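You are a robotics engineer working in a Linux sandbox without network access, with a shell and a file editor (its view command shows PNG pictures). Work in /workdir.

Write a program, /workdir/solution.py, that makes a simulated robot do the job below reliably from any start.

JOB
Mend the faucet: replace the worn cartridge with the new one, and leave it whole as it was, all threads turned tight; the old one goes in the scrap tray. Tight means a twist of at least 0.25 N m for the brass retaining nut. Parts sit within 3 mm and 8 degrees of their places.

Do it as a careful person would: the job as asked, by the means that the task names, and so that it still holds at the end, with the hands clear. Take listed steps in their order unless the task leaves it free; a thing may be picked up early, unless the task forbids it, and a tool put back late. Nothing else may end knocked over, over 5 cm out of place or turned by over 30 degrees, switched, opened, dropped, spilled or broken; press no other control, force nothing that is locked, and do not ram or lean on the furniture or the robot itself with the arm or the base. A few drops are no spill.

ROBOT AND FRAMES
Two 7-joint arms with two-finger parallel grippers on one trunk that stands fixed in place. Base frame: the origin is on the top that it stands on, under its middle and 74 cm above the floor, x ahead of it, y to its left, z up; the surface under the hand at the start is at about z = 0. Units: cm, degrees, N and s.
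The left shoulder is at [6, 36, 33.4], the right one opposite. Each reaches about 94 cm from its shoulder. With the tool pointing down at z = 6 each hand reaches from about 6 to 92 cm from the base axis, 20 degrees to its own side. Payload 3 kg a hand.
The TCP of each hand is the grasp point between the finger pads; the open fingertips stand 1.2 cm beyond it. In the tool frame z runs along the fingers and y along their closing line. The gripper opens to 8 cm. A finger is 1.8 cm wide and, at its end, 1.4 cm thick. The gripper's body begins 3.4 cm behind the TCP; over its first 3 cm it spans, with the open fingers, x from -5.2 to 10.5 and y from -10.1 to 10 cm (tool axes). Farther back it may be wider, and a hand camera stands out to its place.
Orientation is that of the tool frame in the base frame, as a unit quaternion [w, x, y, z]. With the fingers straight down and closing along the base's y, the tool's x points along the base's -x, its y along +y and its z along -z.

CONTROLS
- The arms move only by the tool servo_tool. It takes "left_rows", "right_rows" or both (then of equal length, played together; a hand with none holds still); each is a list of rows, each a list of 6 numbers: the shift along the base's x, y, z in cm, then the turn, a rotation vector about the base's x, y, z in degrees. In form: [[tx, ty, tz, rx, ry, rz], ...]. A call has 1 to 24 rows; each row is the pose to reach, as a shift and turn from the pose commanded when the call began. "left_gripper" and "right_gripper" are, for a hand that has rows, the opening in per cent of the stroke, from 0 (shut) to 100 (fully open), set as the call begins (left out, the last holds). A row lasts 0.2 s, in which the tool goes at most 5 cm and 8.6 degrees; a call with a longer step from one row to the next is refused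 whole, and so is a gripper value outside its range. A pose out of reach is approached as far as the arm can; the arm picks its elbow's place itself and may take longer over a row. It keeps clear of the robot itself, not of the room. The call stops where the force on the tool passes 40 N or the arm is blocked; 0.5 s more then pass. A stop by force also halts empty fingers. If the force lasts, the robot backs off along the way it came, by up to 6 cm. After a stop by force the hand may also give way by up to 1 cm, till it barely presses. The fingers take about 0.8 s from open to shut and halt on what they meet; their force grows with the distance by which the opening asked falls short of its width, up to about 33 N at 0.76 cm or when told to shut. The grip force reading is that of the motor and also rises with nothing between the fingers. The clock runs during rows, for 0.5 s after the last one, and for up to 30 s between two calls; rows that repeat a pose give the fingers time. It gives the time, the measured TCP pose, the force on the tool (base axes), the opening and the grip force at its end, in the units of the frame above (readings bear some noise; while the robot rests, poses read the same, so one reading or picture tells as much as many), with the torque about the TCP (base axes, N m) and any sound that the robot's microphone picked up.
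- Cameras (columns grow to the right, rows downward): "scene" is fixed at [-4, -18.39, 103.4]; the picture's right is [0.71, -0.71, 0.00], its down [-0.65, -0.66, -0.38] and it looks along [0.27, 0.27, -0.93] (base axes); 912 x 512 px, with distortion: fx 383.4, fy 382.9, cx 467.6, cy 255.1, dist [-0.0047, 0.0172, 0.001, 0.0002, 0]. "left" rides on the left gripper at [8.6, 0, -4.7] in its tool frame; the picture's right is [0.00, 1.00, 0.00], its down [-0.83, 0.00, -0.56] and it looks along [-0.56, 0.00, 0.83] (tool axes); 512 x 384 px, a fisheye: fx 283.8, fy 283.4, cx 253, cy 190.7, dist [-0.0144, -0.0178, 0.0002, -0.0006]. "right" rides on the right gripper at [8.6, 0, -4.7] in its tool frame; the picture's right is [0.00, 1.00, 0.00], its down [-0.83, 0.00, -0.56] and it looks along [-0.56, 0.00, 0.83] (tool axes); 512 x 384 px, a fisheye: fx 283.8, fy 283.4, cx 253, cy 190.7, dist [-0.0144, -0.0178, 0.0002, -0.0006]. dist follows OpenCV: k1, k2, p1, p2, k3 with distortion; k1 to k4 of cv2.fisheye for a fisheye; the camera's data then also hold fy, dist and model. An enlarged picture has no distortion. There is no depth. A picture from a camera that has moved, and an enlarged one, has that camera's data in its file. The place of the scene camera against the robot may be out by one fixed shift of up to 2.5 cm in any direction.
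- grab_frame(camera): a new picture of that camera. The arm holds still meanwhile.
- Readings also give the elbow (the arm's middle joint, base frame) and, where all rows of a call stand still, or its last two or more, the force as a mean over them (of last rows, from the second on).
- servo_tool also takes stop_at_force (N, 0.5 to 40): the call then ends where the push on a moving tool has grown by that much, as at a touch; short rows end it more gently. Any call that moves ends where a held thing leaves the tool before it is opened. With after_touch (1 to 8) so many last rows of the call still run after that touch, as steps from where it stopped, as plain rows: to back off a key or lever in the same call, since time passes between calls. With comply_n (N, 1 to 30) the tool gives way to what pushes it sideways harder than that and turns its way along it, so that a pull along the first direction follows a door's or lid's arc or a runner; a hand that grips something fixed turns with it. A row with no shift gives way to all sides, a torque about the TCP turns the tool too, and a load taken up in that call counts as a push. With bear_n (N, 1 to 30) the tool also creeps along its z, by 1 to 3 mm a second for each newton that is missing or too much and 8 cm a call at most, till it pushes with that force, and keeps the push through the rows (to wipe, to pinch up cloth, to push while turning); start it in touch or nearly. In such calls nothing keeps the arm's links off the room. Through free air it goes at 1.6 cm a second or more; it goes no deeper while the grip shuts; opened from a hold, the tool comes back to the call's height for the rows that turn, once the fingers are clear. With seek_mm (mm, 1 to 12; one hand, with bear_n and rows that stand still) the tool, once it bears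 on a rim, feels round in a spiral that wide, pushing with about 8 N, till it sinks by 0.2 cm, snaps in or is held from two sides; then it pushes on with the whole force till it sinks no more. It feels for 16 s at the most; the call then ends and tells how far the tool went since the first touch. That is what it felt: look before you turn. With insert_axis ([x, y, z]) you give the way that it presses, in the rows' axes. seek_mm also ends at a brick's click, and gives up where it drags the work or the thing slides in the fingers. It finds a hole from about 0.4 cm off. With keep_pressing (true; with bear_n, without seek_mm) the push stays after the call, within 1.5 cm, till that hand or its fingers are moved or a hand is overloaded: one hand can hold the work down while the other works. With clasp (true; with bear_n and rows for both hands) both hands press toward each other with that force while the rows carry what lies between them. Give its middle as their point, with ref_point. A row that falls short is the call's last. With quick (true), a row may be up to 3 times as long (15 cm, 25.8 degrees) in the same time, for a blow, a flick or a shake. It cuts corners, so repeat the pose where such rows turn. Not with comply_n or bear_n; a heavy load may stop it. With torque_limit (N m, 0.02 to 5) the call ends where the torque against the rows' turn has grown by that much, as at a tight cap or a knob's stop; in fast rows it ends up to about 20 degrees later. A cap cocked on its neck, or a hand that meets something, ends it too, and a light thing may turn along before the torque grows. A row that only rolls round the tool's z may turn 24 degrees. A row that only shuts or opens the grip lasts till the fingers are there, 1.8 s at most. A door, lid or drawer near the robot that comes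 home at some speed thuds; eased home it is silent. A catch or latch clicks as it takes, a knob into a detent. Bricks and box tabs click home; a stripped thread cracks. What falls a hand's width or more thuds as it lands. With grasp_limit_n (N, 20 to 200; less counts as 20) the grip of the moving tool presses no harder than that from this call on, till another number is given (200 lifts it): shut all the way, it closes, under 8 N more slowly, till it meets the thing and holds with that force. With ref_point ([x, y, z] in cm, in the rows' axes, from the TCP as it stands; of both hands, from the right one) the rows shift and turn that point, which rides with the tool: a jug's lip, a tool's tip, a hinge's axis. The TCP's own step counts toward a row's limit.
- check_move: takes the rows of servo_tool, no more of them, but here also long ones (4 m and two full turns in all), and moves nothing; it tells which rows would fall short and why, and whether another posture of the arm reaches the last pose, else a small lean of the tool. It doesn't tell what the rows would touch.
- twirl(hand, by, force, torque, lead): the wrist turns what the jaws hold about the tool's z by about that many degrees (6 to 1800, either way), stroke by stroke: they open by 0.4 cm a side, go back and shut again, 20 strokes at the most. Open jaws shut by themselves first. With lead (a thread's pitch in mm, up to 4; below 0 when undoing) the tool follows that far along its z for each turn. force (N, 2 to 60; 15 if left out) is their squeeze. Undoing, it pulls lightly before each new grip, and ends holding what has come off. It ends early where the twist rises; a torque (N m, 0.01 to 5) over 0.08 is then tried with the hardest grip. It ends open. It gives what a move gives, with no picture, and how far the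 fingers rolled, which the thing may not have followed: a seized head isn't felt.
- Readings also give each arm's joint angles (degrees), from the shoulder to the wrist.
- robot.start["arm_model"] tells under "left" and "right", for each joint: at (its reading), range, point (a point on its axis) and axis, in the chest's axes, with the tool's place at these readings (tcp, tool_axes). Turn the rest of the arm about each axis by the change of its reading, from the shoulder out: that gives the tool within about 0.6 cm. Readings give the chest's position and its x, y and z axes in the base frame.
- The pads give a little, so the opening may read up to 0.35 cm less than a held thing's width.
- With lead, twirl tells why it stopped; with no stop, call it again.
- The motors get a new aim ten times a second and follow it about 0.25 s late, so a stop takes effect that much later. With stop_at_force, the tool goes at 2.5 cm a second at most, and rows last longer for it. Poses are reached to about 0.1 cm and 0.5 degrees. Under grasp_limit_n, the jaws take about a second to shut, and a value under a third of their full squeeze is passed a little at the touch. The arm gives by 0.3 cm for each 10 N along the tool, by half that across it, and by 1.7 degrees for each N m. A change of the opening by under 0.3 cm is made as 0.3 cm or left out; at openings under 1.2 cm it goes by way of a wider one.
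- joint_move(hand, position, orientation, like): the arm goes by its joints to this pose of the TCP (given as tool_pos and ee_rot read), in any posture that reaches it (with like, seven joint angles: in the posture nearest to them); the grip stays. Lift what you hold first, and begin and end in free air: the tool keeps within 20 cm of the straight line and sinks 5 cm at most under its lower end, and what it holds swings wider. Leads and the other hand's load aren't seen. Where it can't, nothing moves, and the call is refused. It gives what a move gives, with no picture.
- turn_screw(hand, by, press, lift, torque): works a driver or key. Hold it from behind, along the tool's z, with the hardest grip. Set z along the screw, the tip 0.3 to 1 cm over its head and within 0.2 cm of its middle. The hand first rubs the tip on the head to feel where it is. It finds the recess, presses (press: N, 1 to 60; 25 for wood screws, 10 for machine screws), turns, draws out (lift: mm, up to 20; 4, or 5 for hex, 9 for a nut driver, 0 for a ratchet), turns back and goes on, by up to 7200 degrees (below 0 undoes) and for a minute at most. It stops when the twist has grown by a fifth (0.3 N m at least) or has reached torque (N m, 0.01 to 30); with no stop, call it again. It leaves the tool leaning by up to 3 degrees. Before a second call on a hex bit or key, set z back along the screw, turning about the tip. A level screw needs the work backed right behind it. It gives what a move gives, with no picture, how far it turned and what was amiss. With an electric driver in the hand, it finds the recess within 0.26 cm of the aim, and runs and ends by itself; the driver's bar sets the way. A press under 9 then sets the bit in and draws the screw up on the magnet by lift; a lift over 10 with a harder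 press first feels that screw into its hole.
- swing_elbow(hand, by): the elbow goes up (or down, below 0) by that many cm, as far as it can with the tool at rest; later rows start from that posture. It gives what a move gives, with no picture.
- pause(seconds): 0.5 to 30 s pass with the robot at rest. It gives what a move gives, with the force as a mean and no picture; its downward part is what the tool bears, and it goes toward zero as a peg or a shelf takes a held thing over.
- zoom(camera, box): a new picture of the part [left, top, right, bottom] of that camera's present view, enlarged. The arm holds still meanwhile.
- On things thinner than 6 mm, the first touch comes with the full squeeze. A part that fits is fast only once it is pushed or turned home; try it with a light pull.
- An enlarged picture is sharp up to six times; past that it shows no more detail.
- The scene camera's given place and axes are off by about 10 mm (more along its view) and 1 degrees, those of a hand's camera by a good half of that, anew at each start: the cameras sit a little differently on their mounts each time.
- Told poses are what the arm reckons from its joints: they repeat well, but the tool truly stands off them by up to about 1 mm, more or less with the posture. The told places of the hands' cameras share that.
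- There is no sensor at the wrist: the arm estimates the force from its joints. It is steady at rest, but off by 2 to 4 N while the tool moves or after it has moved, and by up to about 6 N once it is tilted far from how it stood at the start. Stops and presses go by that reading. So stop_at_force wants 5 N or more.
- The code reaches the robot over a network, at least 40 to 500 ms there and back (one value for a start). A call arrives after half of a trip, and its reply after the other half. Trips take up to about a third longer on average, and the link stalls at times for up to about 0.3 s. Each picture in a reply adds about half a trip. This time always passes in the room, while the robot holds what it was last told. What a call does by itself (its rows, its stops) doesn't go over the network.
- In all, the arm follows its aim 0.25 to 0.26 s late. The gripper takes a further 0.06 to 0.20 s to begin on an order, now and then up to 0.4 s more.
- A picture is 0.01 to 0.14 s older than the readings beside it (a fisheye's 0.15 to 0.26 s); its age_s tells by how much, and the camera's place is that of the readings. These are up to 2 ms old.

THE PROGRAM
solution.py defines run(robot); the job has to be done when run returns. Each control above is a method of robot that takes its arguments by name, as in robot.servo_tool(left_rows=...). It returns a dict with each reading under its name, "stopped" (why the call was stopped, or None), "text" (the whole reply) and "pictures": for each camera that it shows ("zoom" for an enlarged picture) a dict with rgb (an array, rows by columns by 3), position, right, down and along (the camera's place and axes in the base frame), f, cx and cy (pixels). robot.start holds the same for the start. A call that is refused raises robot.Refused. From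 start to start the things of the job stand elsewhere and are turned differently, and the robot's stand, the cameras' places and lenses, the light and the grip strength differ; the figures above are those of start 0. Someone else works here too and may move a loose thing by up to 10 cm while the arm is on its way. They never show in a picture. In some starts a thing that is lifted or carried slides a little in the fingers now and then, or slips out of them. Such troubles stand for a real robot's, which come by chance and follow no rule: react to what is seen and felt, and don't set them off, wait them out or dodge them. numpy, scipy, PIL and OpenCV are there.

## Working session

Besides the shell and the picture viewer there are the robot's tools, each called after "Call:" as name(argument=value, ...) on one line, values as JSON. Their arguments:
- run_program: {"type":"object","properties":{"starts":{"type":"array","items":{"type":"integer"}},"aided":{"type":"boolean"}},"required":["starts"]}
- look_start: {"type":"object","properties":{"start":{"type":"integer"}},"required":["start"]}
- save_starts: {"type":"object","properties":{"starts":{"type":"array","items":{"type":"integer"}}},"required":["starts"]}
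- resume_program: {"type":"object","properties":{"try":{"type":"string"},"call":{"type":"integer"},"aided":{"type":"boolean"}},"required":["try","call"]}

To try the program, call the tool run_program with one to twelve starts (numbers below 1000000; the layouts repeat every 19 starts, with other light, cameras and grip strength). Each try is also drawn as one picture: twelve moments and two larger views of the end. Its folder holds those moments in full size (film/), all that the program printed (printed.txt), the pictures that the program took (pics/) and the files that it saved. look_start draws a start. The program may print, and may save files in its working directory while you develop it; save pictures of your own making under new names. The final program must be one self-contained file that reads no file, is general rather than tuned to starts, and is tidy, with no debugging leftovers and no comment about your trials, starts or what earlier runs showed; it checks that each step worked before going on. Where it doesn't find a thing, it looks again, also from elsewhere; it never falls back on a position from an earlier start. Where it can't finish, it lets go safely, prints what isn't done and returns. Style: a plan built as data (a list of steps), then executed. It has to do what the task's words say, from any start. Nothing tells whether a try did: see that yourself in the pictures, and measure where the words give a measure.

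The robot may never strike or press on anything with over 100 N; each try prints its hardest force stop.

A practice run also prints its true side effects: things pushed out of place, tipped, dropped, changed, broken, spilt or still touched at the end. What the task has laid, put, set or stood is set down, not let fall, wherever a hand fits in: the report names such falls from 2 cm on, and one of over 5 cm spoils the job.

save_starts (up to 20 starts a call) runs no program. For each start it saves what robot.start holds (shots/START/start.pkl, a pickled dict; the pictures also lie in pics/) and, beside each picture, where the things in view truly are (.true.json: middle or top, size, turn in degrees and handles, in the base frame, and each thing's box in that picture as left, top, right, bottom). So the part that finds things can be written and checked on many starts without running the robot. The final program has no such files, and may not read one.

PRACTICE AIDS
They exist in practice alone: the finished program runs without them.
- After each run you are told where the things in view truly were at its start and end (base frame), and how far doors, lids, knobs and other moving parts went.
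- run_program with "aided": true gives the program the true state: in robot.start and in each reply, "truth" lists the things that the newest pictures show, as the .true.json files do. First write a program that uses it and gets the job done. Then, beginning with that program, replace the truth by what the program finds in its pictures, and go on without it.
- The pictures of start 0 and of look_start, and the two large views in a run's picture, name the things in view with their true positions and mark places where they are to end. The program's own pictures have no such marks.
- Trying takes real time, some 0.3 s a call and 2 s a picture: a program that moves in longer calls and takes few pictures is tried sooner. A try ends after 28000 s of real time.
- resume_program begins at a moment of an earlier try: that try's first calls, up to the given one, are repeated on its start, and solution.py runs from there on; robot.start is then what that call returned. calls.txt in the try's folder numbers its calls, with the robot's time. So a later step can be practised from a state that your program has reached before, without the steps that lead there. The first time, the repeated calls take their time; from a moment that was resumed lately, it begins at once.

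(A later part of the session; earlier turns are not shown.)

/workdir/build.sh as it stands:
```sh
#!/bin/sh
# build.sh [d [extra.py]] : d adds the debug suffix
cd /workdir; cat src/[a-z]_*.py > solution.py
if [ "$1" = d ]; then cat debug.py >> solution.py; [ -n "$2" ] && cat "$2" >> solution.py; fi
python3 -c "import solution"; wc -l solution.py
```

```bash
cd /workdir; cut -c1-210 runs/047*/log.txt | head -90; cat src/g_eyes.py
```

```text
[156 319s] STEP 17 right the lever
[156 319s]  plan lever (0 calls): None
[158 325s]  plan lever (2 calls): left w0.85 pick [ 40.96 -29.53   1.7 ] y-177 l22 -> [ 32.43 -31.62   1.7 ] y-177 l22
[163 335s]   j001 lever: [ 36.21 -31.52   1.91] y-177.0 l90.3 sup 0.67 
[166 342s]    servo_tool left p=[41.12, -29.59, 1.5] F=[1.7, 0.5, 0.5] Tz=-0.02 w=0.74   
[174 364s]   j002 lever: [ 26.83 -33.51   5.8 ] y-177.0 l89.5 sup 0.68 
[174 364s]   j003 lever: [ 26.42 -33.5    4.93] y-177.2 l90.2 sup 0.60 
[174 364s]   j004 lever: [ 26.46 -33.5    4.93] y-177.3 l90.5 sup 0.56 
[174 364s]   j005 lever: [ 26.39 -33.51   5.61] y-177.2 l90.3 sup 0.56 
[174 365s]   j006 lever: [ 26.2  -33.49   4.74] y-177.4 l90.4 sup 0.62 
[174 365s]   j007 lever: [ 26.4  -33.53   5.8 ] y-177.0 l90.1 sup 0.72 
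[174 365s]   j008 lever: [ 26.36 -33.49   4.29] y-177.3 l90.0 sup 0.79 
[174 365s]   j009 lever: [ 26.41 -33.54   4.34] y-177.0 l90.0 sup 0.42 
[179 394s]   j010 lever: [29.06  1.13 37.96] y-143.1 l90.0 sup 0.74 
[179 394s]   j011 lever: [29.09  1.14 38.02] y-114.2 l89.9 sup 0.75 
[179 394s]   j012 lever: [29.09  1.14 38.03] y-108.2 l89.9 sup 0.75 
[179 394s]   j013 lever: [29.52  1.54 38.08] y41.9 l90.1 sup 0.62 
[179 394s]   j014 lever: [29.06  1.13 37.97] y-146.1 l90.0 sup 0.74 
[179 394s]   j015 lever: [29.34  1.36 37.95] y40.4 l90.0 sup 0.71 
[179 394s]   j016 lever: [28.98  1.08 37.57] y-139.8 l90.0 sup 0.63 
[179 394s]   j017 lever: [29.08  1.15 38.02] y-142.2 l90.0 sup 0.69 
[183 416s]    servo_tool right p=[30.99, -1.1, 37.97] F=[1.3, -4.0, 1.2] Tz=-0.36 w=5.38 stopped in row 18 (right hand): the force on the tool changed by as much as was asked; the commanded pose now   
[183 416s] !! right the lever: the hand met something on its way to the lever
[192 448s]   j018 lever: [ 28.18 -33.25   5.9 ] y-135.7 l89.6 sup 0.58 
[192 448s]   j019 lever: [ 27.49 -34.05   7.14] y-135.1 l89.5 sup 0.76 
[192 448s]   j020 lever: [ 27.75 -33.81   6.86] y-135.0 l89.7 sup 0.76 
[192 448s]   j021 lever: [ 27.57 -33.97   7.18] y-135.1 l89.6 sup 0.78 
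[192 448s]   j022 lever: [ 27.48 -34.06   7.13] y-135.1 l89.5 sup 0.77 
[192 448s]   j023 lever: [ 27.61 -33.92   6.97] y-135.1 l89.5 sup 0.76 
[192 448s]   j024 lever: [ 28.04 -33.38   5.69] y-135.8 l89.5 sup 0.64 
[192 448s]   j025 lever: [ 27.66 -33.9    6.81] y-135.0 l89.8 sup 0.30 
[194 463s]    servo_tool left p=[31.02, -28.38, 4.29] F=[0.9, -0.3, -1.1] Tz=-0.08 w=0.74 stopped in row 21 (left hand): the force on the tool changed by as much as was asked; the commanded pose now l  
[196 468s]   j026 lever: [ 28.29 -33.22   0.88] y-135.8 l89.7 sup 0.75 
[196 468s]   j027 lever: [ 28.01 -33.5    1.14] y-135.7 l89.7 sup 0.75 
[196 468s]   j028 lever: [ 28.28 -33.24   1.35] y-135.6 l89.7 sup 0.75 
[196 468s]   j029 lever: [ 28.14 -33.38   1.24] y-135.7 l89.8 sup 0.78 
[196 468s]   j030 lever: [ 28.57 -32.86   0.31] y-136.3 l89.7 sup 0.67 
[196 468s]   j031 lever: [ 28.76 -32.7    0.05] y-136.1 l90.0 sup 0.66 
[196 468s]   j032 lever: [ 28.58 -32.85   0.31] y-136.3 l89.7 sup 0.68 
[196 468s]   j033 lever: [ 28.2  -33.34   1.28] y-135.6 l89.8 sup 0.56 
[203 484s]   j034 lever: [ 29.45 -31.4    0.02] y-130.4 l3.2 sup 0.46 
[203 486s]   j035 lever: [ 29.54 -30.91   1.98] y-133.6 l177.8 sup 0.48 
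[203 488s]   j036 lever: [ 32.47 -28.97   2.01] y-135.0 l94.2 sup 0.57 
[203 490s]   j037 lever: [ 34.84 -26.79   2.11] y41.8 l97.7 sup 0.61 
[211 512s]   j038 lever: [ 34.28 -23.9    0.28] y50.0 l3.9 sup 0.35 
[211 513s]   j039 lever: [ 35.95 -24.06   1.97] y40.5 l177.0 sup 0.31 
[211 514s]   j040 lever: [ 33.13 -23.59   1.63] y43.5 l89.6 sup 0.41 
[211 516s]   j041 lever: [ 35.27 -26.24   1.95] y44.2 l93.0 sup 0.37 
[217 532s]   j042 lever: [ 29.67 -31.32  -0.15] y-118.6 l0.7 sup 0.46 
[217 534s]   j043 lever: [ 29.2  -31.     2.19] y-125.0 l169.1 sup 0.61 
[217 535s]   j044 lever: [ 29.89 -31.64   1.83] y-136.1 l85.3 sup 0.71 
[217 537s]   j045 lever: [ 34.43 -26.8    1.99] y43.4 l98.0 sup 0.54 
[227 559s]   j046 lever: [ 29.64 -31.49   0.16] y-135.2 l8.8 sup 0.48 
[227 561s]   j047 lever: [ 29.39 -31.02   2.47] y-132.9 l175.4 sup 0.39 
[227 562s]   j048 lever: [ 30.08 -31.74   1.77] y-136.0 l90.0 sup 0.69 
[227 564s]   j049 lever: [ 29.01 -29.76   1.79] y-125.3 l88.4 sup 0.37 
[227 564s]   j050 lever: [ 30.08 -31.71   1.89] y-136.2 l90.0 sup 0.70 
[227 564s]  plan lever (0 calls): None
[227 565s]  plan lever (0 calls): None
[229 576s]  plan lever (2 calls): left w0.85 pick [ 32.47 -27.03   1.5 ] y-136 l7 -> [ 47.47 -26.99   1.51] y179 l7
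[235 584s]   j051 lever: [ 30.14 -31.68   1.89] y-134.9 l90.1 sup 0.72 
[238 593s]    servo_tool left p=[32.41, -26.94, 1.46] F=[0.5, 0.2, 1.1] Tz=-0.07 w=0.74   
[246 620s]   j052 lever: [ 41.72 -28.54  23.46] y179.2 l90.3 sup 0.81 
[246 620s]   j053 lever: [ 41.53 -28.5   21.84] y179.0 l90.0 sup 0.77 
[246 620s]   j054 lever: [ 41.56 -28.5   21.85] y179.0 l90.0 sup 0.77 
[246 620s]   j055 lever: [ 41.62 -28.51  22.15] y179.0 l90.1 sup 0.69 
[246 620s]   j056 lever: [ 41.58 -28.51  22.46] y179.1 l90.0 sup 0.74 
[246 621s]   j057 lever: [ 41.55 -28.5   21.85] y179.0 l90.0 sup 0.80 
[246 621s]   j058 lever: [ 41.52 -28.51  22.58] y179.0 l89.9 sup 0.81 
[246 621s]   j059 lever: [ 41.37 -28.51  23.2 ] y179.1 l90.1 sup 0.75 
[249 656s]    servo_tool left p=[48.63, -27.19, 1.46] F=[0.5, 0.6, 0.1] Tz=-0.03 w=0.74 stopped in row 19 (left hand): the force on the tool changed by as much as was asked; the commanded pose now l  
[251 661s]   j060 lever: [ 42.28 -28.55   1.07] y178.2 l90.1 sup 0.80 
[251 661s]   j061 lever: [ 42.56 -28.56  -0.24] y178.2 l90.1 sup 0.80 
[251 661s]   j062 lever: [ 42.32 -28.54  -0.35] y178.1 l90.1 sup 0.75 
[251 662s]   j063 lever: [ 42.59 -28.56  -0.23] y178.2 l90.0 sup 0.82 
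[251 662s]   j064 lever: [ 42.35 -28.54  -0.33] y178.1 l90.1 sup 0.74 
[251 662s]   j065 lever: [ 42.53 -28.56   0.61] y178.2 l90.0 sup 0.83 
[251 662s]   j066 lever: [ 42.74 -28.57   0.2 ] y178.2 l89.7 sup 0.80 
[251 662s]   j067 lever: [ 42.32 -28.55   1.09] y178.2 l90.1 sup 0.78 
[259 684s]   j068 lever: [ 43.01 -27.78  -0.04] y178.6 l5.5 sup 0.59 
[259 685s]   j069 lever: [ 43.64 -28.07   2.04] y-174.7 l171.3 sup 0.48 
[259 687s]   j070 lever: [ 43.55 -28.71   1.9 ] y-179.5 l89.4 sup 0.72 
[259 689s]   j071 lever: [ 43.86 -26.55   2.11] y-170.5 l95.2 sup 0.60 
[269 720s]   j072 lever: [ 43.44 -27.21   0.24] y178.2 l4.2 sup 0.33 
[269 721s]   j073 lever: [ 43.25 -26.76   2.06] y179.0 l174.6 sup 0.43 
[269 722s]   j074 lever: [ 43.46 -28.71   1.84] y179.7 l89.3 sup 0.71 
[269 724s]   j075 lever: [ 43.49 -24.3    2.14] y177.1 l92.1 sup 0.52 
[269 724s]   j076 lever: [ 43.45 -28.69   1.88] y179.5 l89.1 sup 0.71 
[274 739s]   j077 lever: [ 43.41 -27.91  -0.03] y-177.8 l20.5 sup 0.62 
[274 740s]   j078 lever: [ 43.27 -27.44   2.16] y-173.3 l170.2 sup 0.59 


# ---------------------------------------------------------------- finding and measuring

STANDING = (1.0, 1.0, 0.05, 0.5, 0.5, 10)
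LEVEL = (1.0, 1.0, 0.01, 0.03, 0.03, 10)
LYING = (1.0, 1.0, 0.01, 2, 2, 10)
ANYHOW = (1.0, 1.0, 0.3, 6, 6, 10)
PERCHED = (0.3, 0.3, 0.5, 12, 12, 12)
IN_FINGERS = (0.4, 0.08, 0.4, 1.5, 6, 3)
SQUARE_IN_FINGERS = (0.4, 0.08, 0.4, 0.05, 0.05, 3)
FIXED = (0.1, 0.1, 0.03, 0.3, 0.3, 1.5)
SURE, VERY_SURE = 0.55, 0.66

# The tool's yaw, its height over the lever's dots, and its shift along its own x and y.
CALIBRATION = ((90, 9, -4, 4), (90, 9, 2, -4), (90, 3.5, 0, 0), (150, 4, 0, 0), (210, 4, 0, 0), (190, 18, -3, 0),
               (90, 18, 0, 0), (-10, 18, -3, 0), (-30, 4, 0, 0), (30, 4, 0, 0))


def find_dots(view, near):
    """The pixels of the lever's red dot and of its blue one, or None. Their size counts against their distance."""
    blobs = []
    for colour in (vec(*RED) * 0.6, BLUE):
        blobs.append([])
        contours = cv2.findContours(view.tinted(colour).astype(np.uint8), cv2.RETR_LIST, cv2.CHAIN_APPROX_NONE)[0]
        for contour in contours:
            rim = view.cast(contour[:, 0], DOTS_HEIGHT)[:, :2].astype(np.float32)
            area, x, y = (cv2.moments(rim)[key] for key in ("m00", "m10", "m01"))
            if area > max(0.2 * DOT_AREA, 0.6 * np.pi * cv2.minEnclosingCircle(rim)[1] ** 2):
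                blobs[-1].append((vec(x / area, y / area, DOTS_HEIGHT), area))
    pairs = []
    for (red, red_area), (blue, blue_area) in product(*blobs):
        scale = np.linalg.norm(red - blue) / DOTS_APART
        if 0.6 < scale < 1.6 and all(0.5 < area / DOT_AREA / scale ** 2 < 1.9 for area in (red_area, blue_area)):
            pairs.append(np.array([red, blue]))
    return view.project(min(pairs, key=lambda pair: np.linalg.norm(pair.mean(axis=0) - near))) if pairs else None


class Eyes:
    """Finds things with the hand cameras and enters them into the room."""

    def __init__(self, pilot):
        self.pilot, self.room = pilot, pilot.room

    def judge(self, views, name, guesses, doubt, reach, axes=None):
        """The best fit from any of the guesses; where the thing may be elsewhere, its colour has to agree too."""
        shape, others = KINDS[name].shape, self.room.solids(name)
        colour = None if doubt is FIXED else KINDS[name].colour
        best, most = Match(None, 0.0), 0.0
        for guess in guesses:
            pose, support = fit(views, Solid(shape, guess), doubt, others, reach, axes)
            tint = colour_share(views, Solid(shape, pose), colour, others) if colour else 1.0
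            if views[0].veil is not None:
                support *= min(1.0, max(exposure(view, Solid(shape, pose), others) for view in views) / 0.6)
            if tint > 0.25 and support * (1 + tint) > most:
                best, most = Match(pose, support), support * (1 + tint)
        return best

    def spot(self, views, name, centre, span, step, ways=None):
        """The best match for a thing that lies on the bench with its core within the span of the centre."""
        kind, others = KINDS[name], self.room.solids(name)
        places = centre * [1, 1, 0] + grid(span, step)
        places[:, 2] = self.room.ground(places) * bool(kind.grips)
        likely = np.zeros(len(places), bool)
        for view in views:
            pixels = view.project(places + core_of(kind.shape))
            signs = view.tinted(kind.colour) if kind.colour else np.linalg.norm(view.grain(2.0), axis=-1) > 0.5
            size = 1 + int(np.ptp(kind.shape.skin[:, 1]) * view.scale(centre))
            likely |= view.shows(pixels) & (sample(cv2.blur(signs * 1.0, (size, size)), pixels[None])[0] > 0.1)
        places = places[likely & ((gap_to(others, places + 1.5 * UP) > 0.4) | (not kind.grips))]
        cells = np.c_[(places - centre)[:, :2] / (24 * step), places[:, 2]].round()
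        tiles = [places[(cells == cell).all(axis=1)] for cell in np.unique(cells, axis=0)]
        if kind.grips:
            views, others = [view.veiled(self.room.things(name)) for view in views], []
        matches = []
        for way in ways or kind.ways:
            bundles = [(rest.moved(tile.mean(axis=0)), tile - tile.mean(axis=0))
                       for tile, rest in product(tiles, rests(kind, way, step))]
            guesses = search(views, kind.shape, bundles, step, others)
            matches.append(self.judge(views, name, guesses, ANYHOW if kind.grips else STANDING, 2 * step))
        return max(matches, key=lambda match: match.support)

    def spot_on_faucet(self, views, name):
        """The best match for a part that sits on the faucet: home, perched, cocked or lying across its mouth."""
        kind, seat, others = KINDS[name], self.room.seat(name), self.room.solids(name)
        if not kind.colour:
            views = [view.veiled(self.room.things(name)) for view in views]
        core, room_above = core_of(kind.shape), 15.5 - kind.seat
        guesses, upright = [], [rest.R for rest in rests(kind, UPRIGHT, 0.3)]
        for attitudes, span, step in ((upright, 0.4, 0.2), (cocked(kind), 1.2, 0.3)):
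            heights = np.arange(0, room_above, step) - room_above / 2
            shifts = np.concatenate([grid(span, step) + z * UP for z in heights])
            bundles = [(Pose(seat(core + room_above / 2 * UP), R) * Pose(-core), shifts) for R in attitudes]
            guesses += search(views, kind.shape, bundles, step, others, keep=6)
        return self.judge(views, name, guesses, PERCHED, 0.6)

    def spot_in_fingers(self, view, name, tool, pose):
        """The best match for a held part; the farther it would have slid from that pose, the clearer it must be.

        A lever that is held by its handle is seen end on, which tells little more than whether it has stayed put.
        """
        shape, matches = KINDS[name].shape, []
        grasp, spins = tool.inverse() * pose, range(-12, 13, 2) if shape is LEVER else [0]

        if shape is LEVER and np.linalg.norm(grasp.p) > 4:
            match = self.judge([view], name, [pose], IN_FINGERS, 0.3, tool.R)
            if match.support > SURE and travel_of(shape, pose, match.pose) < 1:
                return Match(pose, match.support)

        def merit(match):
            return match.support - 0.1 * min(1.2, travel_of(shape, pose, match.pose or pose))

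        for span, pitches in ((1.0, range(-24, 25, 8)), (2.0, range(-90, 91, 10))):
            shifts = grid(span, span / 10)[:, [0, 2, 1]] @ tool.R.T
            bundles = [(tool * Pose(R=turn(ry=pitch)) * grasp * Pose(R=turn(rz=spin)), shifts)
                       for pitch, spin in product(pitches, spins)]
            guesses = [pose] + search([view], shape, bundles, span / 10, view.fingers, keep=6 if shape is LEVER else 3)
            matches += [self.judge([view], name, [guess], IN_FINGERS, 0.3, tool.R) for guess in guesses]
            if max(matches, key=merit).support > VERY_SURE:
                break
        return max(matches, key=merit)

    def views_of(self, point, radius, name, slants=(12, 35)):
        """Enlarged pictures of the point from different sides."""
        views, stations = [], []
        for slant in slants:
            if self.pilot.face(point, 20, slant, name, stations):
                stations.append(self.pilot.arm.pose)
                views.append(self.pilot.arm.look(point, radius))
        return views

    def inspect(self, name, point):
        """Look closely for the part with its core at that point; enter it and tell whether it is there."""
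        kind = KINDS[name]
        views = self.views_of(point, np.linalg.norm(kind.shape.skin - core_of(kind.shape), axis=1).max() + 2, name)
        if not views:
            return False
        match = self.spot_on_faucet(views, name) if point[2] > 8 else self.spot(views, name, point, 2.0, 0.2)
        if match.support < (VERY_SURE if kind.shape is DOME or point[2] > 8 and not kind.colour else SURE):
            return False
        pose = match.pose
        if point[2] < 8:
            centre, axis = pose(middle_of(kind.shape)), pose.R[:, 2]
            plumb = np.sign(axis[2]) * UP if abs(axis[2]) > 0.7 else unit(axis * [1, 1, 0])
            flat = Pose(centre, turn(*tilt_between(axis, plumb)) @ pose.R) * Pose(-middle_of(kind.shape))
            level = self.judge(views, name, [self.room.grounded(name, flat)], LEVEL if plumb[2] else LYING, 0.3)
            alike = level.pose and travel_of(kind.shape, pose, level.pose) < 0.5
            if alike or level.support > max(SURE, match.support - 0.2):
                pose = self.room.grounded(name, level.pose)
        if kind.shape is CARTRIDGE and pose.lean < 30:
            def tab_rating(guess):
                hiding = [Solid(CARTRIDGE, guess), *self.room.solids(name)]
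                return sum(rate([view], Solid(Shape(TAB), guess), np.zeros((1, 3)), 0.03, hiding)[0] for view in views)
            pose = max((pose * Pose(R=turn(rz=quarter)) for quarter in range(0, 360, 90)), key=tab_rating)
        self.room.poses[name] = pose
        return True

    def locate(self, name, last_seen):
        """Find a part anew. Till then, the hands keep off the top of the faucet, where it may have landed."""
        self.room.poses.pop(name, None)
        faucet, shape = self.room.poses["faucet"], KINDS[name].shape
        above = np.linalg.norm((last_seen - faucet.p)[:2]) < 8 and last_seen[2] > 8
        if above:
            self.pilot.rise()
            self.pilot.keep_out = [Solid(Shape(tube(8, 17.5, np.ptp(shape.skin, axis=0).max()), pitch=9), faucet)]
        if not (above and self.inspect(name, faucet((KINDS[name].seat + 2) * UP)) or self.comb(name, last_seen)):
            raise Setback(f"the {name} is nowhere to be seen")
        self.pilot.keep_out = []

    def comb(self, name, last_seen):
        """Look over the bench where a part was seen last, then farther and farther off, and again from new sides."""
        aims = [aim for aim in vec(27, -8, 0) + grid(44, 22) if 0 < aim[0] < 66 and -66 < aim[1] < 50]
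        aims = [last_seen * [1, 1, 0]] * 3 + sorted(aims, key=lambda aim: np.linalg.norm(aim - last_seen)) * 2
        stations = {}
        for aim in aims:
            before = stations.setdefault(tuple(aim), [])
            if self.pilot.face(aim + 2 * UP, 32, 25, name, before):
                before.append(self.pilot.arm.pose)
                match = self.spot([self.pilot.arm.look(aim, 16)], name, aim, 15, 0.35)
                likely = match.support > (0.7 * SURE if KINDS[name].colour else SURE)
                if likely and self.inspect(name, match.pose(core_of(KINDS[name].shape))):
                    return True
        return False

    def find_tray(self):
        """See whether the tray still stands where it did, and follow it if not."""
        pose = self.room.poses["tray"]
        if self.pilot.face(pose(2 * UP), 26, 25, "tray"):
            views = [self.pilot.arm.look()]
            match = self.judge(views, "tray", [pose], STANDING, 0.6)
            if match.support < SURE:
                match = self.spot(views, "tray", pose.p, 14, 0.5)
            if match.support > SURE:
                self.room.poses["tray"] = match.pose

    def check(self, name):
        """Measure a part at rest anew from where the hand stands; tell whether it is still about there."""
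        kind, pose = KINDS[name], self.room.poses[name]
        view = self.pilot.arm.look(self.room.middle(name), 5.0)
        guesses = search([view], kind.shape, [(pose, grid(1.2, 0.12))], 0.12, self.room.solids(name) + view.fingers)
        match = self.judge([view], name, [pose, *guesses], LEVEL if pose.lean < 2 else LYING, 0.3)
        if match.support > kind.plain:
            self.room.poses[name] = match.pose
        return match.support > kind.plain

    def would_see(self, name, tool):
        """Whether the spout leaves the hand's camera a free view of the part from that tool pose."""
        shape, pose = self.room.solid(name)
        points, eyes = pose(shape.pieces[0].skin(1.0)), (tool * self.pilot.arm.lens).p + grid(0.5, 0.5)
        return all(in_sight(points, eye, [self.room.solid("faucet")]).mean() > 0.8 for eye in eyes)

    def measure_load(self):
        """Measure how the held part sits in the fingers; give the view, or None if it doesn't show the part."""
        arm = self.pilot.arm
        shape, pose = arm.load()
        view = arm.look(pose(middle_of(shape) * 0.5), 5.5)
        match = self.spot_in_fingers(view, arm.held, arm.pose, view.fingers.pop().pose)
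        if match.support < 0.8 * SURE:
            return None
        if shape is not CARTRIDGE and (pose.inverse() * match.pose).lean < 3:
            square = self.judge([view], arm.held, [Pose(match.pose.p, pose.R)], SQUARE_IN_FINGERS, 0.2, arm.pose.R)
            match = square if square.support > match.support - 0.1 else match
        arm.grasp = arm.pose.inverse() * match.pose
        view.fingers.append(arm.load())
        return view

    def calibrate(self):
        """Find the true place of the working arm's camera from many views of the two dots on the lever."""
        arm, near, sightings = self.pilot.arm, self.room.poses["faucet"].p + DOTS_HEIGHT * UP, []
        for yaw, height, x, y in CALIBRATION:
            R = turn(rz=arm.sign * yaw) @ DOWN
            pose = Pose(near + height * UP + R @ vec(x, y, 0), R)
            if arm.strain(pose) < np.inf and self.pilot.travel(pose):
                view = arm.look(near, 3.0)
                dots = find_dots(view, near)
                if dots is not None:
                    sightings.append((view, dots))
        if len(sightings) < 5:
            raise Setback(f"the {arm.side} camera doesn't see the dots of the lever")

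        def misses(values):
            dots = values[6:].reshape(2, 3)
            errors = [0.02 * values[:3], 0.01 * values[3:6], [dots[:, 2].mean() - DOTS_HEIGHT]]
            for view, pixels in sightings:
                view.pose = view.told * Pose(values[:3], turn(*values[3:6]))
                errors.append((view.project(dots) - pixels).ravel() / view.scale(near))
            return np.concatenate(errors)

        first = np.r_[np.zeros(6), sightings[0][0].cast(sightings[0][1], DOTS_HEIGHT).ravel()]
        result = least_squares(misses, first, loss="soft_l1", f_scale=0.05)
        if np.median(abs(result.fun)) > 0.05:
            raise Setback(f"the views of the {arm.side} camera don't agree")
        arm.mount = Pose(result.x[:3], turn(*result.x[3:6]))
        return [View(view.picture, arm.mount, arm.grey, view.fingers) for view, _ in sightings]
```

```bash
cd /workdir; cat x_hand.py; echo ----; cut -c1-300 stop.py; echo ----; tail -12 runs/047_start98/solution.py | cut -c1-300; sed -n 150,158p runs/047_start98/calls.txt; tail -3 runs/047_start98/log.txt | cut -c1-200
```

```text
def _flip(job, name):
    global second_holds
    keep = second_holds
    def under(name, grasp, width):
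        for grip, hold in keep(name, grasp, width): pass
        kind = KINDS[name]; grip = kind.grips[0]
        first = [Solid(shape, grasp.inverse()) for shape in (fingers(round(width, 1)), HAND)]
        hand = np.r_[fingers(round(opening(grip), 1)).skin, fingers(grip.width).skin, HAND.skin]
        for angle in range(0, 360, 15):
            hold = Pose(grip.middle * UP, turn(rz=angle))
            if gap_to(first, hold(hand)).min() > 0.5: yield grip, hold
    second_holds = under
    try: job.move_to(name, job.planner.onto(name, job.planner.free_spots(), 0), job.hand_over)
    finally: second_holds = keep
def _topple(job, name):
    def fin(goal):
        arm = job.arm; arm.move([Pose(arm.pose.p - 1.5 * UP, arm.pose.R @ turn(ry=-35))]); arm.exit = arm.pose.moved(6 * UP); job.release(); job.recover()
    job.move_to(name, job.planner.onto(name, job.planner.free_spots(), 0), fin)
def _pass(job, name):
    job.move_to(name, job.planner.onto(name, job.planner.free_spots(), 90), job.hand_over)
PLAN = [Step("shift lever", Job.shift, "lever"), Step("topple", _topple, "new cartridge"), Step("right it", Job.shift, "new cartridge"),
        Step("topple 2", _topple, "new cartridge"), Step("pass it", _pass, "new cartridge"),
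        PLAN_ALL[6], Step("flip dome", _flip, "dome"), Step("shift dome", Job.shift, "dome"), PLAN_ALL[16]]
PLAN_ALL += PLAN; TRIES = 2
----
_STATE = {'calls': 153, 'rest': 38.12763730203145, 'room': {'faucet': ([22.514076423371222, -0.06518263292307097, 0.0], [[0.9999658189848533, 0.008268062768963443, 0.0], [-0.008268062768963443, 0.9999658189848533, -0.0], [-0.0, 0.0, 1.0]]), 'tray': ([22.6065260293081, 19.905075380433097, -0.16938044
PLAN = PLAN[6:7]
PLAN = [Step("right the lever", Job.shift, "lever"), PLAN_ALL[-1]]; PLAN_ALL.append(PLAN[0])
----
_run = run
def run(robot):
    for t in robot.start.get("truth") or []: _TRUTH[t["name"]] = t
    r = _Robot(robot)
    if _STATE:
        r.start = dict(robot.start); pics = {"scene": {"position": _STATE["head"]}}
        for h in ("left", "right"): reply = r.grab_frame(camera=h); pics[h] = reply["pictures"][h]
        r.start = {**robot.pause(seconds=0.5), "pictures": pics}; _CALLS[0] += 1; _CALLS[0] += _STATE["calls"]
    _run(r); _log("end")
_STATE = {'calls': 153, 'rest': 38.12763730203145, 'room': {'faucet': ([22.514076423371222, -0.06518263292307097, 0.0], [[0.9999658189848533, 0.008268062768963443, 0.0], [-0.008268062768963443, 0.9999658189848533, -0.0], [-0.0, 0.0, 1.0]]), 'tray': ([22.6065260293081, 19.905075380433097, -0.16938044
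PLAN = PLAN[6:7]
PLAN = [Step("right the lever", Job.shift, "lever"), PLAN_ALL[-1]]; PLAN_ALL.append(PLAN[0])
150 238.9 s check_move
151 241.8 s joint_move
152 243.1 s pause
153 243.3 s zoom
154 243.6 s grab_frame
155 243.9 s grab_frame
156 245.2 s pause
157 247.0 s check_move
158 248.0 s check_move
[282 775s] STEP 16 take the hands away
[285 789s] !! The faucet is mended.
[285 789s] end
```

```bash
cd /workdir; ./build.sh d stop.py
```

```text
2037 solution.py
```

Call:
resume_program(try="045_start98", call=153)

```text
start 98: the program ran to its end; ended at 354 s after 65 calls; force stops 0; side effects: none; picture: runs/050_start98/film.png
truly, at the start (base frame, cm): cartridge middle [18.7, -14.3, 3.4], turned -109.0 degrees; faucet lever middle [19.2, 0.0, 14.8], turned -90.0 degrees; trim dome middle [22.5, 0.0, 11.9], turned -90.0 degrees; scrap tray top [22.5, 20.0, 0.4], turned -90.0 degrees; leaflet middle [50.2, 6.5, 13.3], turned -102.0 degrees
truly, at the end (base frame, cm): cartridge middle [18.7, -14.3, 3.4], turned -109.0 degrees; faucet lever middle [45.6, -26.3, 1.1], turned 110.0 degrees; trim dome middle [22.5, 0.0, 11.9], turned -90.0 degrees; worn cartridge middle [22.3, 0.0, 11.9], turned -90.0 degrees; scrap tray top [22.5, 20.0, 0.4], turned -90.0 degrees
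The faucet is mended.
```

```bash
cd /workdir; ./build.sh; cmp solution.py v7_plain.py; d=$(ls -d runs/* | tail -1); echo $d; cut -c1-200 $d/log.txt | head -90
```

```text
1948 solution.py
runs/050_start98
[156 6s] STEP 17 right the lever
[156 6s]  plan lever (0 calls): None
[158 11s]  plan lever (2 calls): left w0.85 pick [ 40.96 -29.53   1.7 ] y-177 l22 -> [ 32.43 -31.62   1.7 ] y-177 l22
[163 20s]   j001 lever: [ 36.25 -31.54   1.91] y-176.7 l90.0 sup 0.67 
[166 27s]    servo_tool left p=[41.21, -29.63, 1.59] F=[2.3, 0.8, 0.4] Tz=0.13 w=0.74   
[174 47s]   j002 lever: [ 26.62 -33.58   5.83] y-176.9 l89.6 sup 0.63 
[174 47s]   j003 lever: [ 27.31 -33.56   5.82] y-176.4 l89.8 sup 0.41 
[179 69s]   j004 lever: [39.18 -8.75 37.07] y40.4 l90.3 sup 0.68 
[179 69s]   j005 lever: [39.05 -8.85 37.63] y41.7 l90.5 sup 0.57 
[184 90s]    servo_tool right p=[40.05, -9.96, 37.97] F=[1.5, -2.8, 2.5] Tz=-0.28 w=3.75   
[194 134s]   j006 lever: [ 42.31 -27.51   3.84] y-159.6 l0.0 sup 0.74 
[194 134s]   j007 lever: [ 42.31 -27.51   3.84] y-159.6 l0.0 sup 0.74 
[194 134s]   j008 lever: [ 42.32 -27.51   3.84] y-159.6 l0.0 sup 0.74 
[194 134s]   j009 lever: [ 42.35 -27.54   2.93] y-163.3 l23.6 sup 0.42 
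[194 134s]   j010 lever: [ 42.24 -27.5    2.95] y-151.1 l25.4 sup 0.48 
[194 134s]   j011 lever: [ 42.3  -27.5    2.92] y-159.0 l24.4 sup 0.47 
[194 134s]   j012 lever: [ 42.28 -27.54   2.97] y-169.2 l24.0 sup 0.39 
[194 134s]   j013 lever: [ 42.32 -27.51   3.83] y-159.6 l0.0 sup 0.67 
[196 147s]    servo_tool right p=[42.66, -27.49, 1.43] F=[0.0, 1.3, 0.9] Tz=0.08 w=3.75 stopped in row 10 (right hand): the force on the tool changed by as much as was asked; the commanded pose now   
[200 155s]   j014 lever: [ 42.39 -27.5   -0.  ] y-160.1 l0.0 sup 0.78 
[205 170s]   j015 lever: [ 42.51 -27.65  -0.13] y-159.8 l4.8 sup 0.89 
[205 172s]   j016 lever: [ 42.53 -27.53   2.  ] y-151.5 l173.0 sup 0.67 
[205 174s]   j017 lever: [ 42.35 -28.69   1.67] y-170.7 l80.2 sup 0.50 
[205 176s]   j018 lever: [ 42.38 -27.29   1.74] y-151.9 l90.5 sup 0.50 
[215 208s]   j019 lever: [ 42.48 -27.5   -0.17] y-160.8 l1.6 sup 0.77 
[215 209s]   j020 lever: [ 42.33 -27.8    1.86] y-159.9 l166.6 sup 0.55 
[215 210s]   j021 lever: [ 42.61 -29.5    2.21] y-160.7 l87.1 sup 0.40 
[215 212s]   j022 lever: [ 42.08 -26.86   1.87] y-152.1 l93.1 sup 0.29 
[215 212s]   j023 lever: [ 42.46 -27.53  -0.  ] y-160.5 l0.0 sup 0.74 
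[215 212s] STEP 16 take the hands away
[218 226s] !! The faucet is mended.
[218 226s] end
```

```bash
cd /workdir; ./build.sh; cmp solution.py v7_plain.py && echo same; grep -n -i -E "\b(trial|debug|todo|earlier run|start [0-9]|open\(\"|pickle|truth)" solution.py | head; sed -n 1,32p solution.py
```

```text
1948 solution.py
same
"""Replace the faucet's worn cartridge.

The parts are known by their shapes. The hand cameras are calibrated on the dots of the lever, every part is
found and measured in their pictures before it is gripped and again in the fingers, and every move is
checked against a model of the room and by the robot's own reach test.
"""
import re
from collections import namedtuple
from copy import copy
from functools import lru_cache
from itertools import islice, product, takewhile

import cv2
import numpy as np
from scipy.optimize import least_squares
from scipy.spatial.transform import Rotation


# ---------------------------------------------------------------- poses and shapes (cm, degrees)

UP = np.array([0.0, 0.0, 1.0])


def vec(*values):
    return np.array(values, float)


def unit(v):
    return v / np.maximum(np.linalg.norm(v, axis=-1, keepdims=True), 1e-9)


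def turn(rx=0.0, ry=0.0, rz=0.0):
```

Call:
run_program(starts=[169,170,171,172,173,174,176,180,181,182,183,187])

```text
start 169: the program ran to its end; ended at 883 s after 447 calls; force stops 0; side effects: none; picture: runs/051_start169/film.png
truly, at the start (base frame, cm): cartridge middle [33.9, -5.3, 3.4], turned 109.0 degrees; faucet lever middle [19.2, -10.0, 14.8], turned -90.0 degrees; trim dome middle [22.5, -10.0, 11.9], turned -90.0 degrees; scrap tray top [22.5, 10.0, 0.4], turned -90.0 degrees; leaflet middle [54.0, -6.4, 13.3], turned -106.0 degrees
truly, at the end (base frame, cm): cartridge middle [22.2, -10.0, 11.9], turned -91.0 degrees; faucet lever middle [19.1, -10.0, 14.8], turned -90.0 degrees; trim dome middle [22.5, -10.0, 11.9], turned -90.0 degrees; worn cartridge middle [22.3, 10.1, 3.8], turned -93.0 degrees; scrap tray top [22.5, 10.0, 0.4], turned -90.0 degrees
The faucet is mended.

start 170: the program ran to its end; ended at 879 s after 454 calls; force stops 0; side effects: none; picture: runs/051_start170/film.png
truly, at the start (base frame, cm): cartridge middle [11.7, -11.9, 3.4], turned -106.0 degrees; faucet lever middle [19.2, 5.0, 14.8], turned -90.0 degrees; trim dome middle [22.5, 5.0, 11.9], turned -90.0 degrees; scrap tray top [22.5, 25.0, 0.4], turned -90.0 degrees; leaflet middle [51.1, 7.2, 13.3], turned -103.0 degrees; scrap tray middle [22.5, 25.0, 1.5], turned -90.0 degrees
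truly, at the end (base frame, cm): cartridge middle [22.4, 5.0, 11.9], turned -92.0 degrees; faucet lever middle [19.3, 5.1, 14.8], turned -92.0 degrees; trim dome middle [22.5, 5.0, 11.9], turned -93.0 degrees; worn cartridge middle [22.4, 23.6, 3.8], turned -91.0 degrees; scrap tray top [22.5, 25.0, 0.4], turned -90.0 degrees
The faucet is mended.

start 171: the program ran to its end; ended at 872 s after 468 calls; force stops 0; side effects: none; picture: runs/051_start171/film.png
truly, at the start (base frame, cm): cartridge middle [8.4, -16.1, 3.4], turned -75.0 degrees; faucet lever middle [19.2, 0.0, 14.8], turned -90.0 degrees; trim dome middle [22.5, 0.0, 11.9], turned -90.0 degrees; scrap tray top [22.5, 20.0, 0.4], turned -90.0 degrees; leaflet middle [52.1, 20.3, 13.3], turned -85.0 degrees; scrap tray middle [22.5, 20.0, 1.5], turned -90.0 degrees
truly, at the end (base frame, cm): cartridge middle [22.3, 0.0, 11.9], turned -90.0 degrees; faucet lever middle [19.2, 0.0, 14.8], turned -90.0 degrees; trim dome middle [22.5, 0.0, 11.9], turned -90.0 degrees; worn cartridge middle [22.6, 20.2, 3.8], turned -91.0 degrees; scrap tray top [22.5, 20.0, 0.4], turned -90.0 degrees
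put on the nut: the nut slipped
The faucet is mended.

start 172: the program ran to its end; ended at 1256 s after 641 calls; force stops 0; side effects: none; picture: runs/051_start172/film.png
truly, at the start (base frame, cm): cartridge middle [18.3, -14.8, 3.4], turned -58.0 degrees; faucet lever middle [14.2, 0.0, 14.8], turned -90.0 degrees; trim dome middle [17.5, 0.0, 11.9], turned -90.0 degrees; scrap tray top [17.5, 20.0, 0.4], turned -90.0 degrees; leaflet middle [44.9, 1.7, 13.3], turned -100.0 degrees
truly, at the end (base frame, cm): cartridge middle [8.0, -10.0, 1.8], turned 120.0 degrees; pressure ring middle [30.1, 14.9, 0.5], turned -90.0 degrees; faucet lever middle [27.0, -34.9, 1.1], turned -91.0 degrees; brass retaining nut middle [24.5, -27.8, 1.3], turned 45.0 degrees; trim dome middle [40.2, -34.9, 1.6], turned -90.0 degrees; worn cartridge middle [17.6, 20.1, 3.8], turned -91.0 degrees; scrap tray top [17.5, 20.0, 0.4], turned -90.0 degrees
put in the new cartridge: the new cartridge isn't in its seat
put in the new cartridge: the new cartridge isn't in its seat
put in the new cartridge: it takes too long
Not done: put in the new cartridge; put on the ring; put on the nut; tighten the nut; snap on the dome; put on the lever; take the hands away

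start 173: the program ran to its end; ended at 802 s after 445 calls; force stops 0; side effects: none; picture: runs/051_start173/film.png
truly, at the start (base frame, cm): cartridge middle [11.5, -4.5, 3.4], turned -166.0 degrees; faucet lever middle [19.2, -5.0, 14.8], turned -90.0 degrees; trim dome middle [22.5, -5.0, 11.9], turned -90.0 degrees; scrap tray top [22.5, 15.0, 0.4], turned -90.0 degrees; leaflet middle [49.7, -0.4, 13.3], turned -93.0 degrees; scrap tray middle [22.5, 15.0, 1.5], turned -90.0 degrees
truly, at the end (base frame, cm): cartridge middle [22.3, -5.0, 11.9], turned -91.0 degrees; faucet lever middle [19.2, -5.0, 14.8], turned -91.0 degrees; trim dome middle [22.5, -5.0, 11.9], turned -90.0 degrees; worn cartridge middle [22.3, 14.9, 3.8], turned -92.0 degrees; scrap tray top [22.5, 15.0, 0.4], turned -90.0 degrees
The faucet is mended.

start 174: the program ran to its end; ended at 783 s after 455 calls; force stops 1, the hardest at 40 N; side effects: none; picture: runs/051_start174/film.png
truly, at the start (base frame, cm): cartridge middle [18.7, -14.3, 3.4], turned -109.0 degrees; faucet lever middle [19.2, 0.0, 14.8], turned -90.0 degrees; trim dome middle [22.5, 0.0, 11.9], turned -90.0 degrees; scrap tray top [22.5, 20.0, 0.4], turned -90.0 degrees; leaflet middle [50.2, 6.5, 13.3], turned -102.0 degrees
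truly, at the end (base frame, cm): cartridge middle [22.2, 0.0, 11.9], turned -90.0 degrees; faucet lever middle [19.1, 0.0, 14.8], turned -90.0 degrees; trim dome middle [22.5, 0.0, 11.9], turned -93.0 degrees; worn cartridge middle [22.5, 20.2, 3.8], turned -92.0 degrees; scrap tray top [22.5, 20.0, 0.4], turned -90.0 degrees
The faucet is mended.

start 176: the program ran to its end; ended at 923 s after 485 calls; force stops 0; side effects: none; picture: runs/051_start176/film.png
truly, at the start (base frame, cm): cartridge middle [14.3, -17.8, 3.4], turned -100.0 degrees; faucet lever middle [19.2, 0.0, 14.8], turned -90.0 degrees; trim dome middle [22.5, 0.0, 11.9], turned -90.0 degrees; scrap tray top [22.5, 20.0, 0.4], turned -90.0 degrees; leaflet middle [51.3, 12.8, 13.3], turned -81.0 degrees
truly, at the end (base frame, cm): cartridge middle [22.3, 0.1, 11.9], turned -87.0 degrees; faucet lever middle [19.2, -0.1, 14.8], turned -87.0 degrees; trim dome middle [22.5, 0.0, 11.9], turned -87.0 degrees; worn cartridge middle [22.5, 20.1, 3.8], turned -90.0 degrees; scrap tray top [22.5, 20.0, 0.4], turned -90.0 degrees
put on the ring: the ring isn't where it was
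The faucet is mended.

start 180: the program ran to its end; ended at 918 s after 482 calls; force stops 0; side effects: none; picture: runs/051_start180/film.png
truly, at the start (base frame, cm): cartridge middle [15.3, -16.5, 3.4], turned 137.0 degrees; faucet lever middle [19.2, 0.0, 14.8], turned -90.0 degrees; trim dome middle [22.5, 0.0, 11.9], turned -90.0 degrees; scrap tray top [22.5, 20.0, 0.4], turned -90.0 degrees; leaflet middle [47.3, 18.6, 13.3], turned -96.0 degrees
truly, at the end (base frame, cm): cartridge middle [22.2, 0.0, 11.9], turned -90.0 degrees; faucet lever middle [19.1, -0.1, 14.8], turned -90.0 degrees; trim dome middle [22.5, 0.0, 11.9], turned -90.0 degrees; worn cartridge middle [22.5, 20.1, 3.8], turned -91.0 degrees; scrap tray top [22.5, 20.0, 0.4], turned -90.0 degrees
The faucet is mended.

start 181: the program ran to its end; ended at 960 s after 515 calls; force stops 0; side effects: none; picture: runs/051_start181/film.png
truly, at the start (base frame, cm): cartridge middle [24.8, -20.9, 3.4], turned 142.0 degrees; faucet lever middle [19.2, 0.0, 14.8], turned -90.0 degrees; trim dome middle [22.5, 0.0, 11.9], turned -90.0 degrees; leaflet middle [46.6, -3.0, 13.3], turned -85.0 degrees
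truly, at the end (base frame, cm): cartridge middle [22.4, 0.0, 11.9], turned -89.0 degrees; faucet lever middle [19.3, -0.1, 14.8], turned -89.0 degrees; trim dome middle [22.5, 0.0, 11.9], turned -92.0 degrees; worn cartridge middle [22.6, 20.1, 3.8], turned -91.0 degrees; scrap tray top [22.5, 20.0, 0.4], turned -90.0 degrees
The faucet is mended.

start 182: the program ran to its end; ended at 979 s after 503 calls; force stops 0; side effects: none; picture: runs/051_start182/film.png
truly, at the start (base frame, cm): cartridge middle [12.1, -3.1, 3.4], turned 128.0 degrees; faucet lever middle [19.2, 0.0, 14.8], turned -90.0 degrees; trim dome middle [22.5, 0.0, 11.9], turned -90.0 degrees; scrap tray top [22.5, 20.0, 0.4], turned -90.0 degrees; leaflet middle [54.1, 21.7, 13.3], turned -96.0 degrees
truly, at the end (base frame, cm): cartridge middle [22.3, 0.1, 11.9], turned -90.0 degrees; faucet lever middle [19.2, 0.1, 14.8], turned -90.0 degrees; trim dome middle [22.5, 0.0, 11.9], turned -89.0 degrees; worn cartridge middle [22.6, 20.0, 3.8], turned -92.0 degrees; scrap tray top [22.5, 20.0, 0.4], turned -90.0 degrees
put on the lever: the lever isn't where it was
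The faucet is mended.

start 183: the program ran to its end; ended at 1034 s after 467 calls; force stops 0; side effects: none; picture: runs/051_start183/film.png
truly, at the start (base frame, cm): cartridge middle [12.7, -12.0, 3.4], turned 134.0 degrees; faucet lever middle [19.2, -10.0, 14.8], turned -90.0 degrees; trim dome middle [22.5, -10.0, 11.9], turned -90.0 degrees; scrap tray top [22.5, 10.0, 0.4], turned -90.0 degrees; leaflet middle [55.4, 9.6, 13.3], turned -97.0 degrees
truly, at the end (base frame, cm): cartridge middle [22.3, -9.9, 11.9], turned -87.0 degrees; faucet lever middle [19.2, -10.1, 14.8], turned -87.0 degrees; trim dome middle [22.5, -10.0, 11.9], turned -92.0 degrees; worn cartridge middle [22.3, 10.0, 3.8], turned -92.0 degrees; scrap tray top [22.5, 10.0, 0.4], turned -90.0 degrees
put in the new cartridge: there is no way on with the new cartridge
The faucet is mended.

start 187: the program ran to its end; ended at 987 s after 518 calls; force stops 0; side effects: none; picture: runs/051_start187/film.png
truly, at the start (base frame, cm): cartridge middle [12.2, -23.4, 3.4], turned 98.0 degrees; faucet lever middle [14.2, 5.0, 14.8], turned -90.0 degrees; trim dome middle [17.5, 5.0, 11.9], turned -90.0 degrees; scrap tray top [17.5, 25.0, 0.4], turned -90.0 degrees; leaflet middle [50.9, 15.9, 13.3], turned -90.0 degrees
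truly, at the end (base frame, cm): cartridge middle [17.4, 5.0, 11.9], turned -90.0 degrees; faucet lever middle [14.3, 5.0, 14.8], turned -90.0 degrees; trim dome middle [17.5, 5.0, 11.9], turned -86.0 degrees; worn cartridge middle [17.7, 23.5, 3.8], turned -120.0 degrees; scrap tray top [17.5, 25.0, 0.4], turned -90.0 degrees
put the worn cartridge in the tray: the right arm fell short: out of reach
put in the new cartridge: the fingers didn't close on the new cartridge
The faucet is mended.
```

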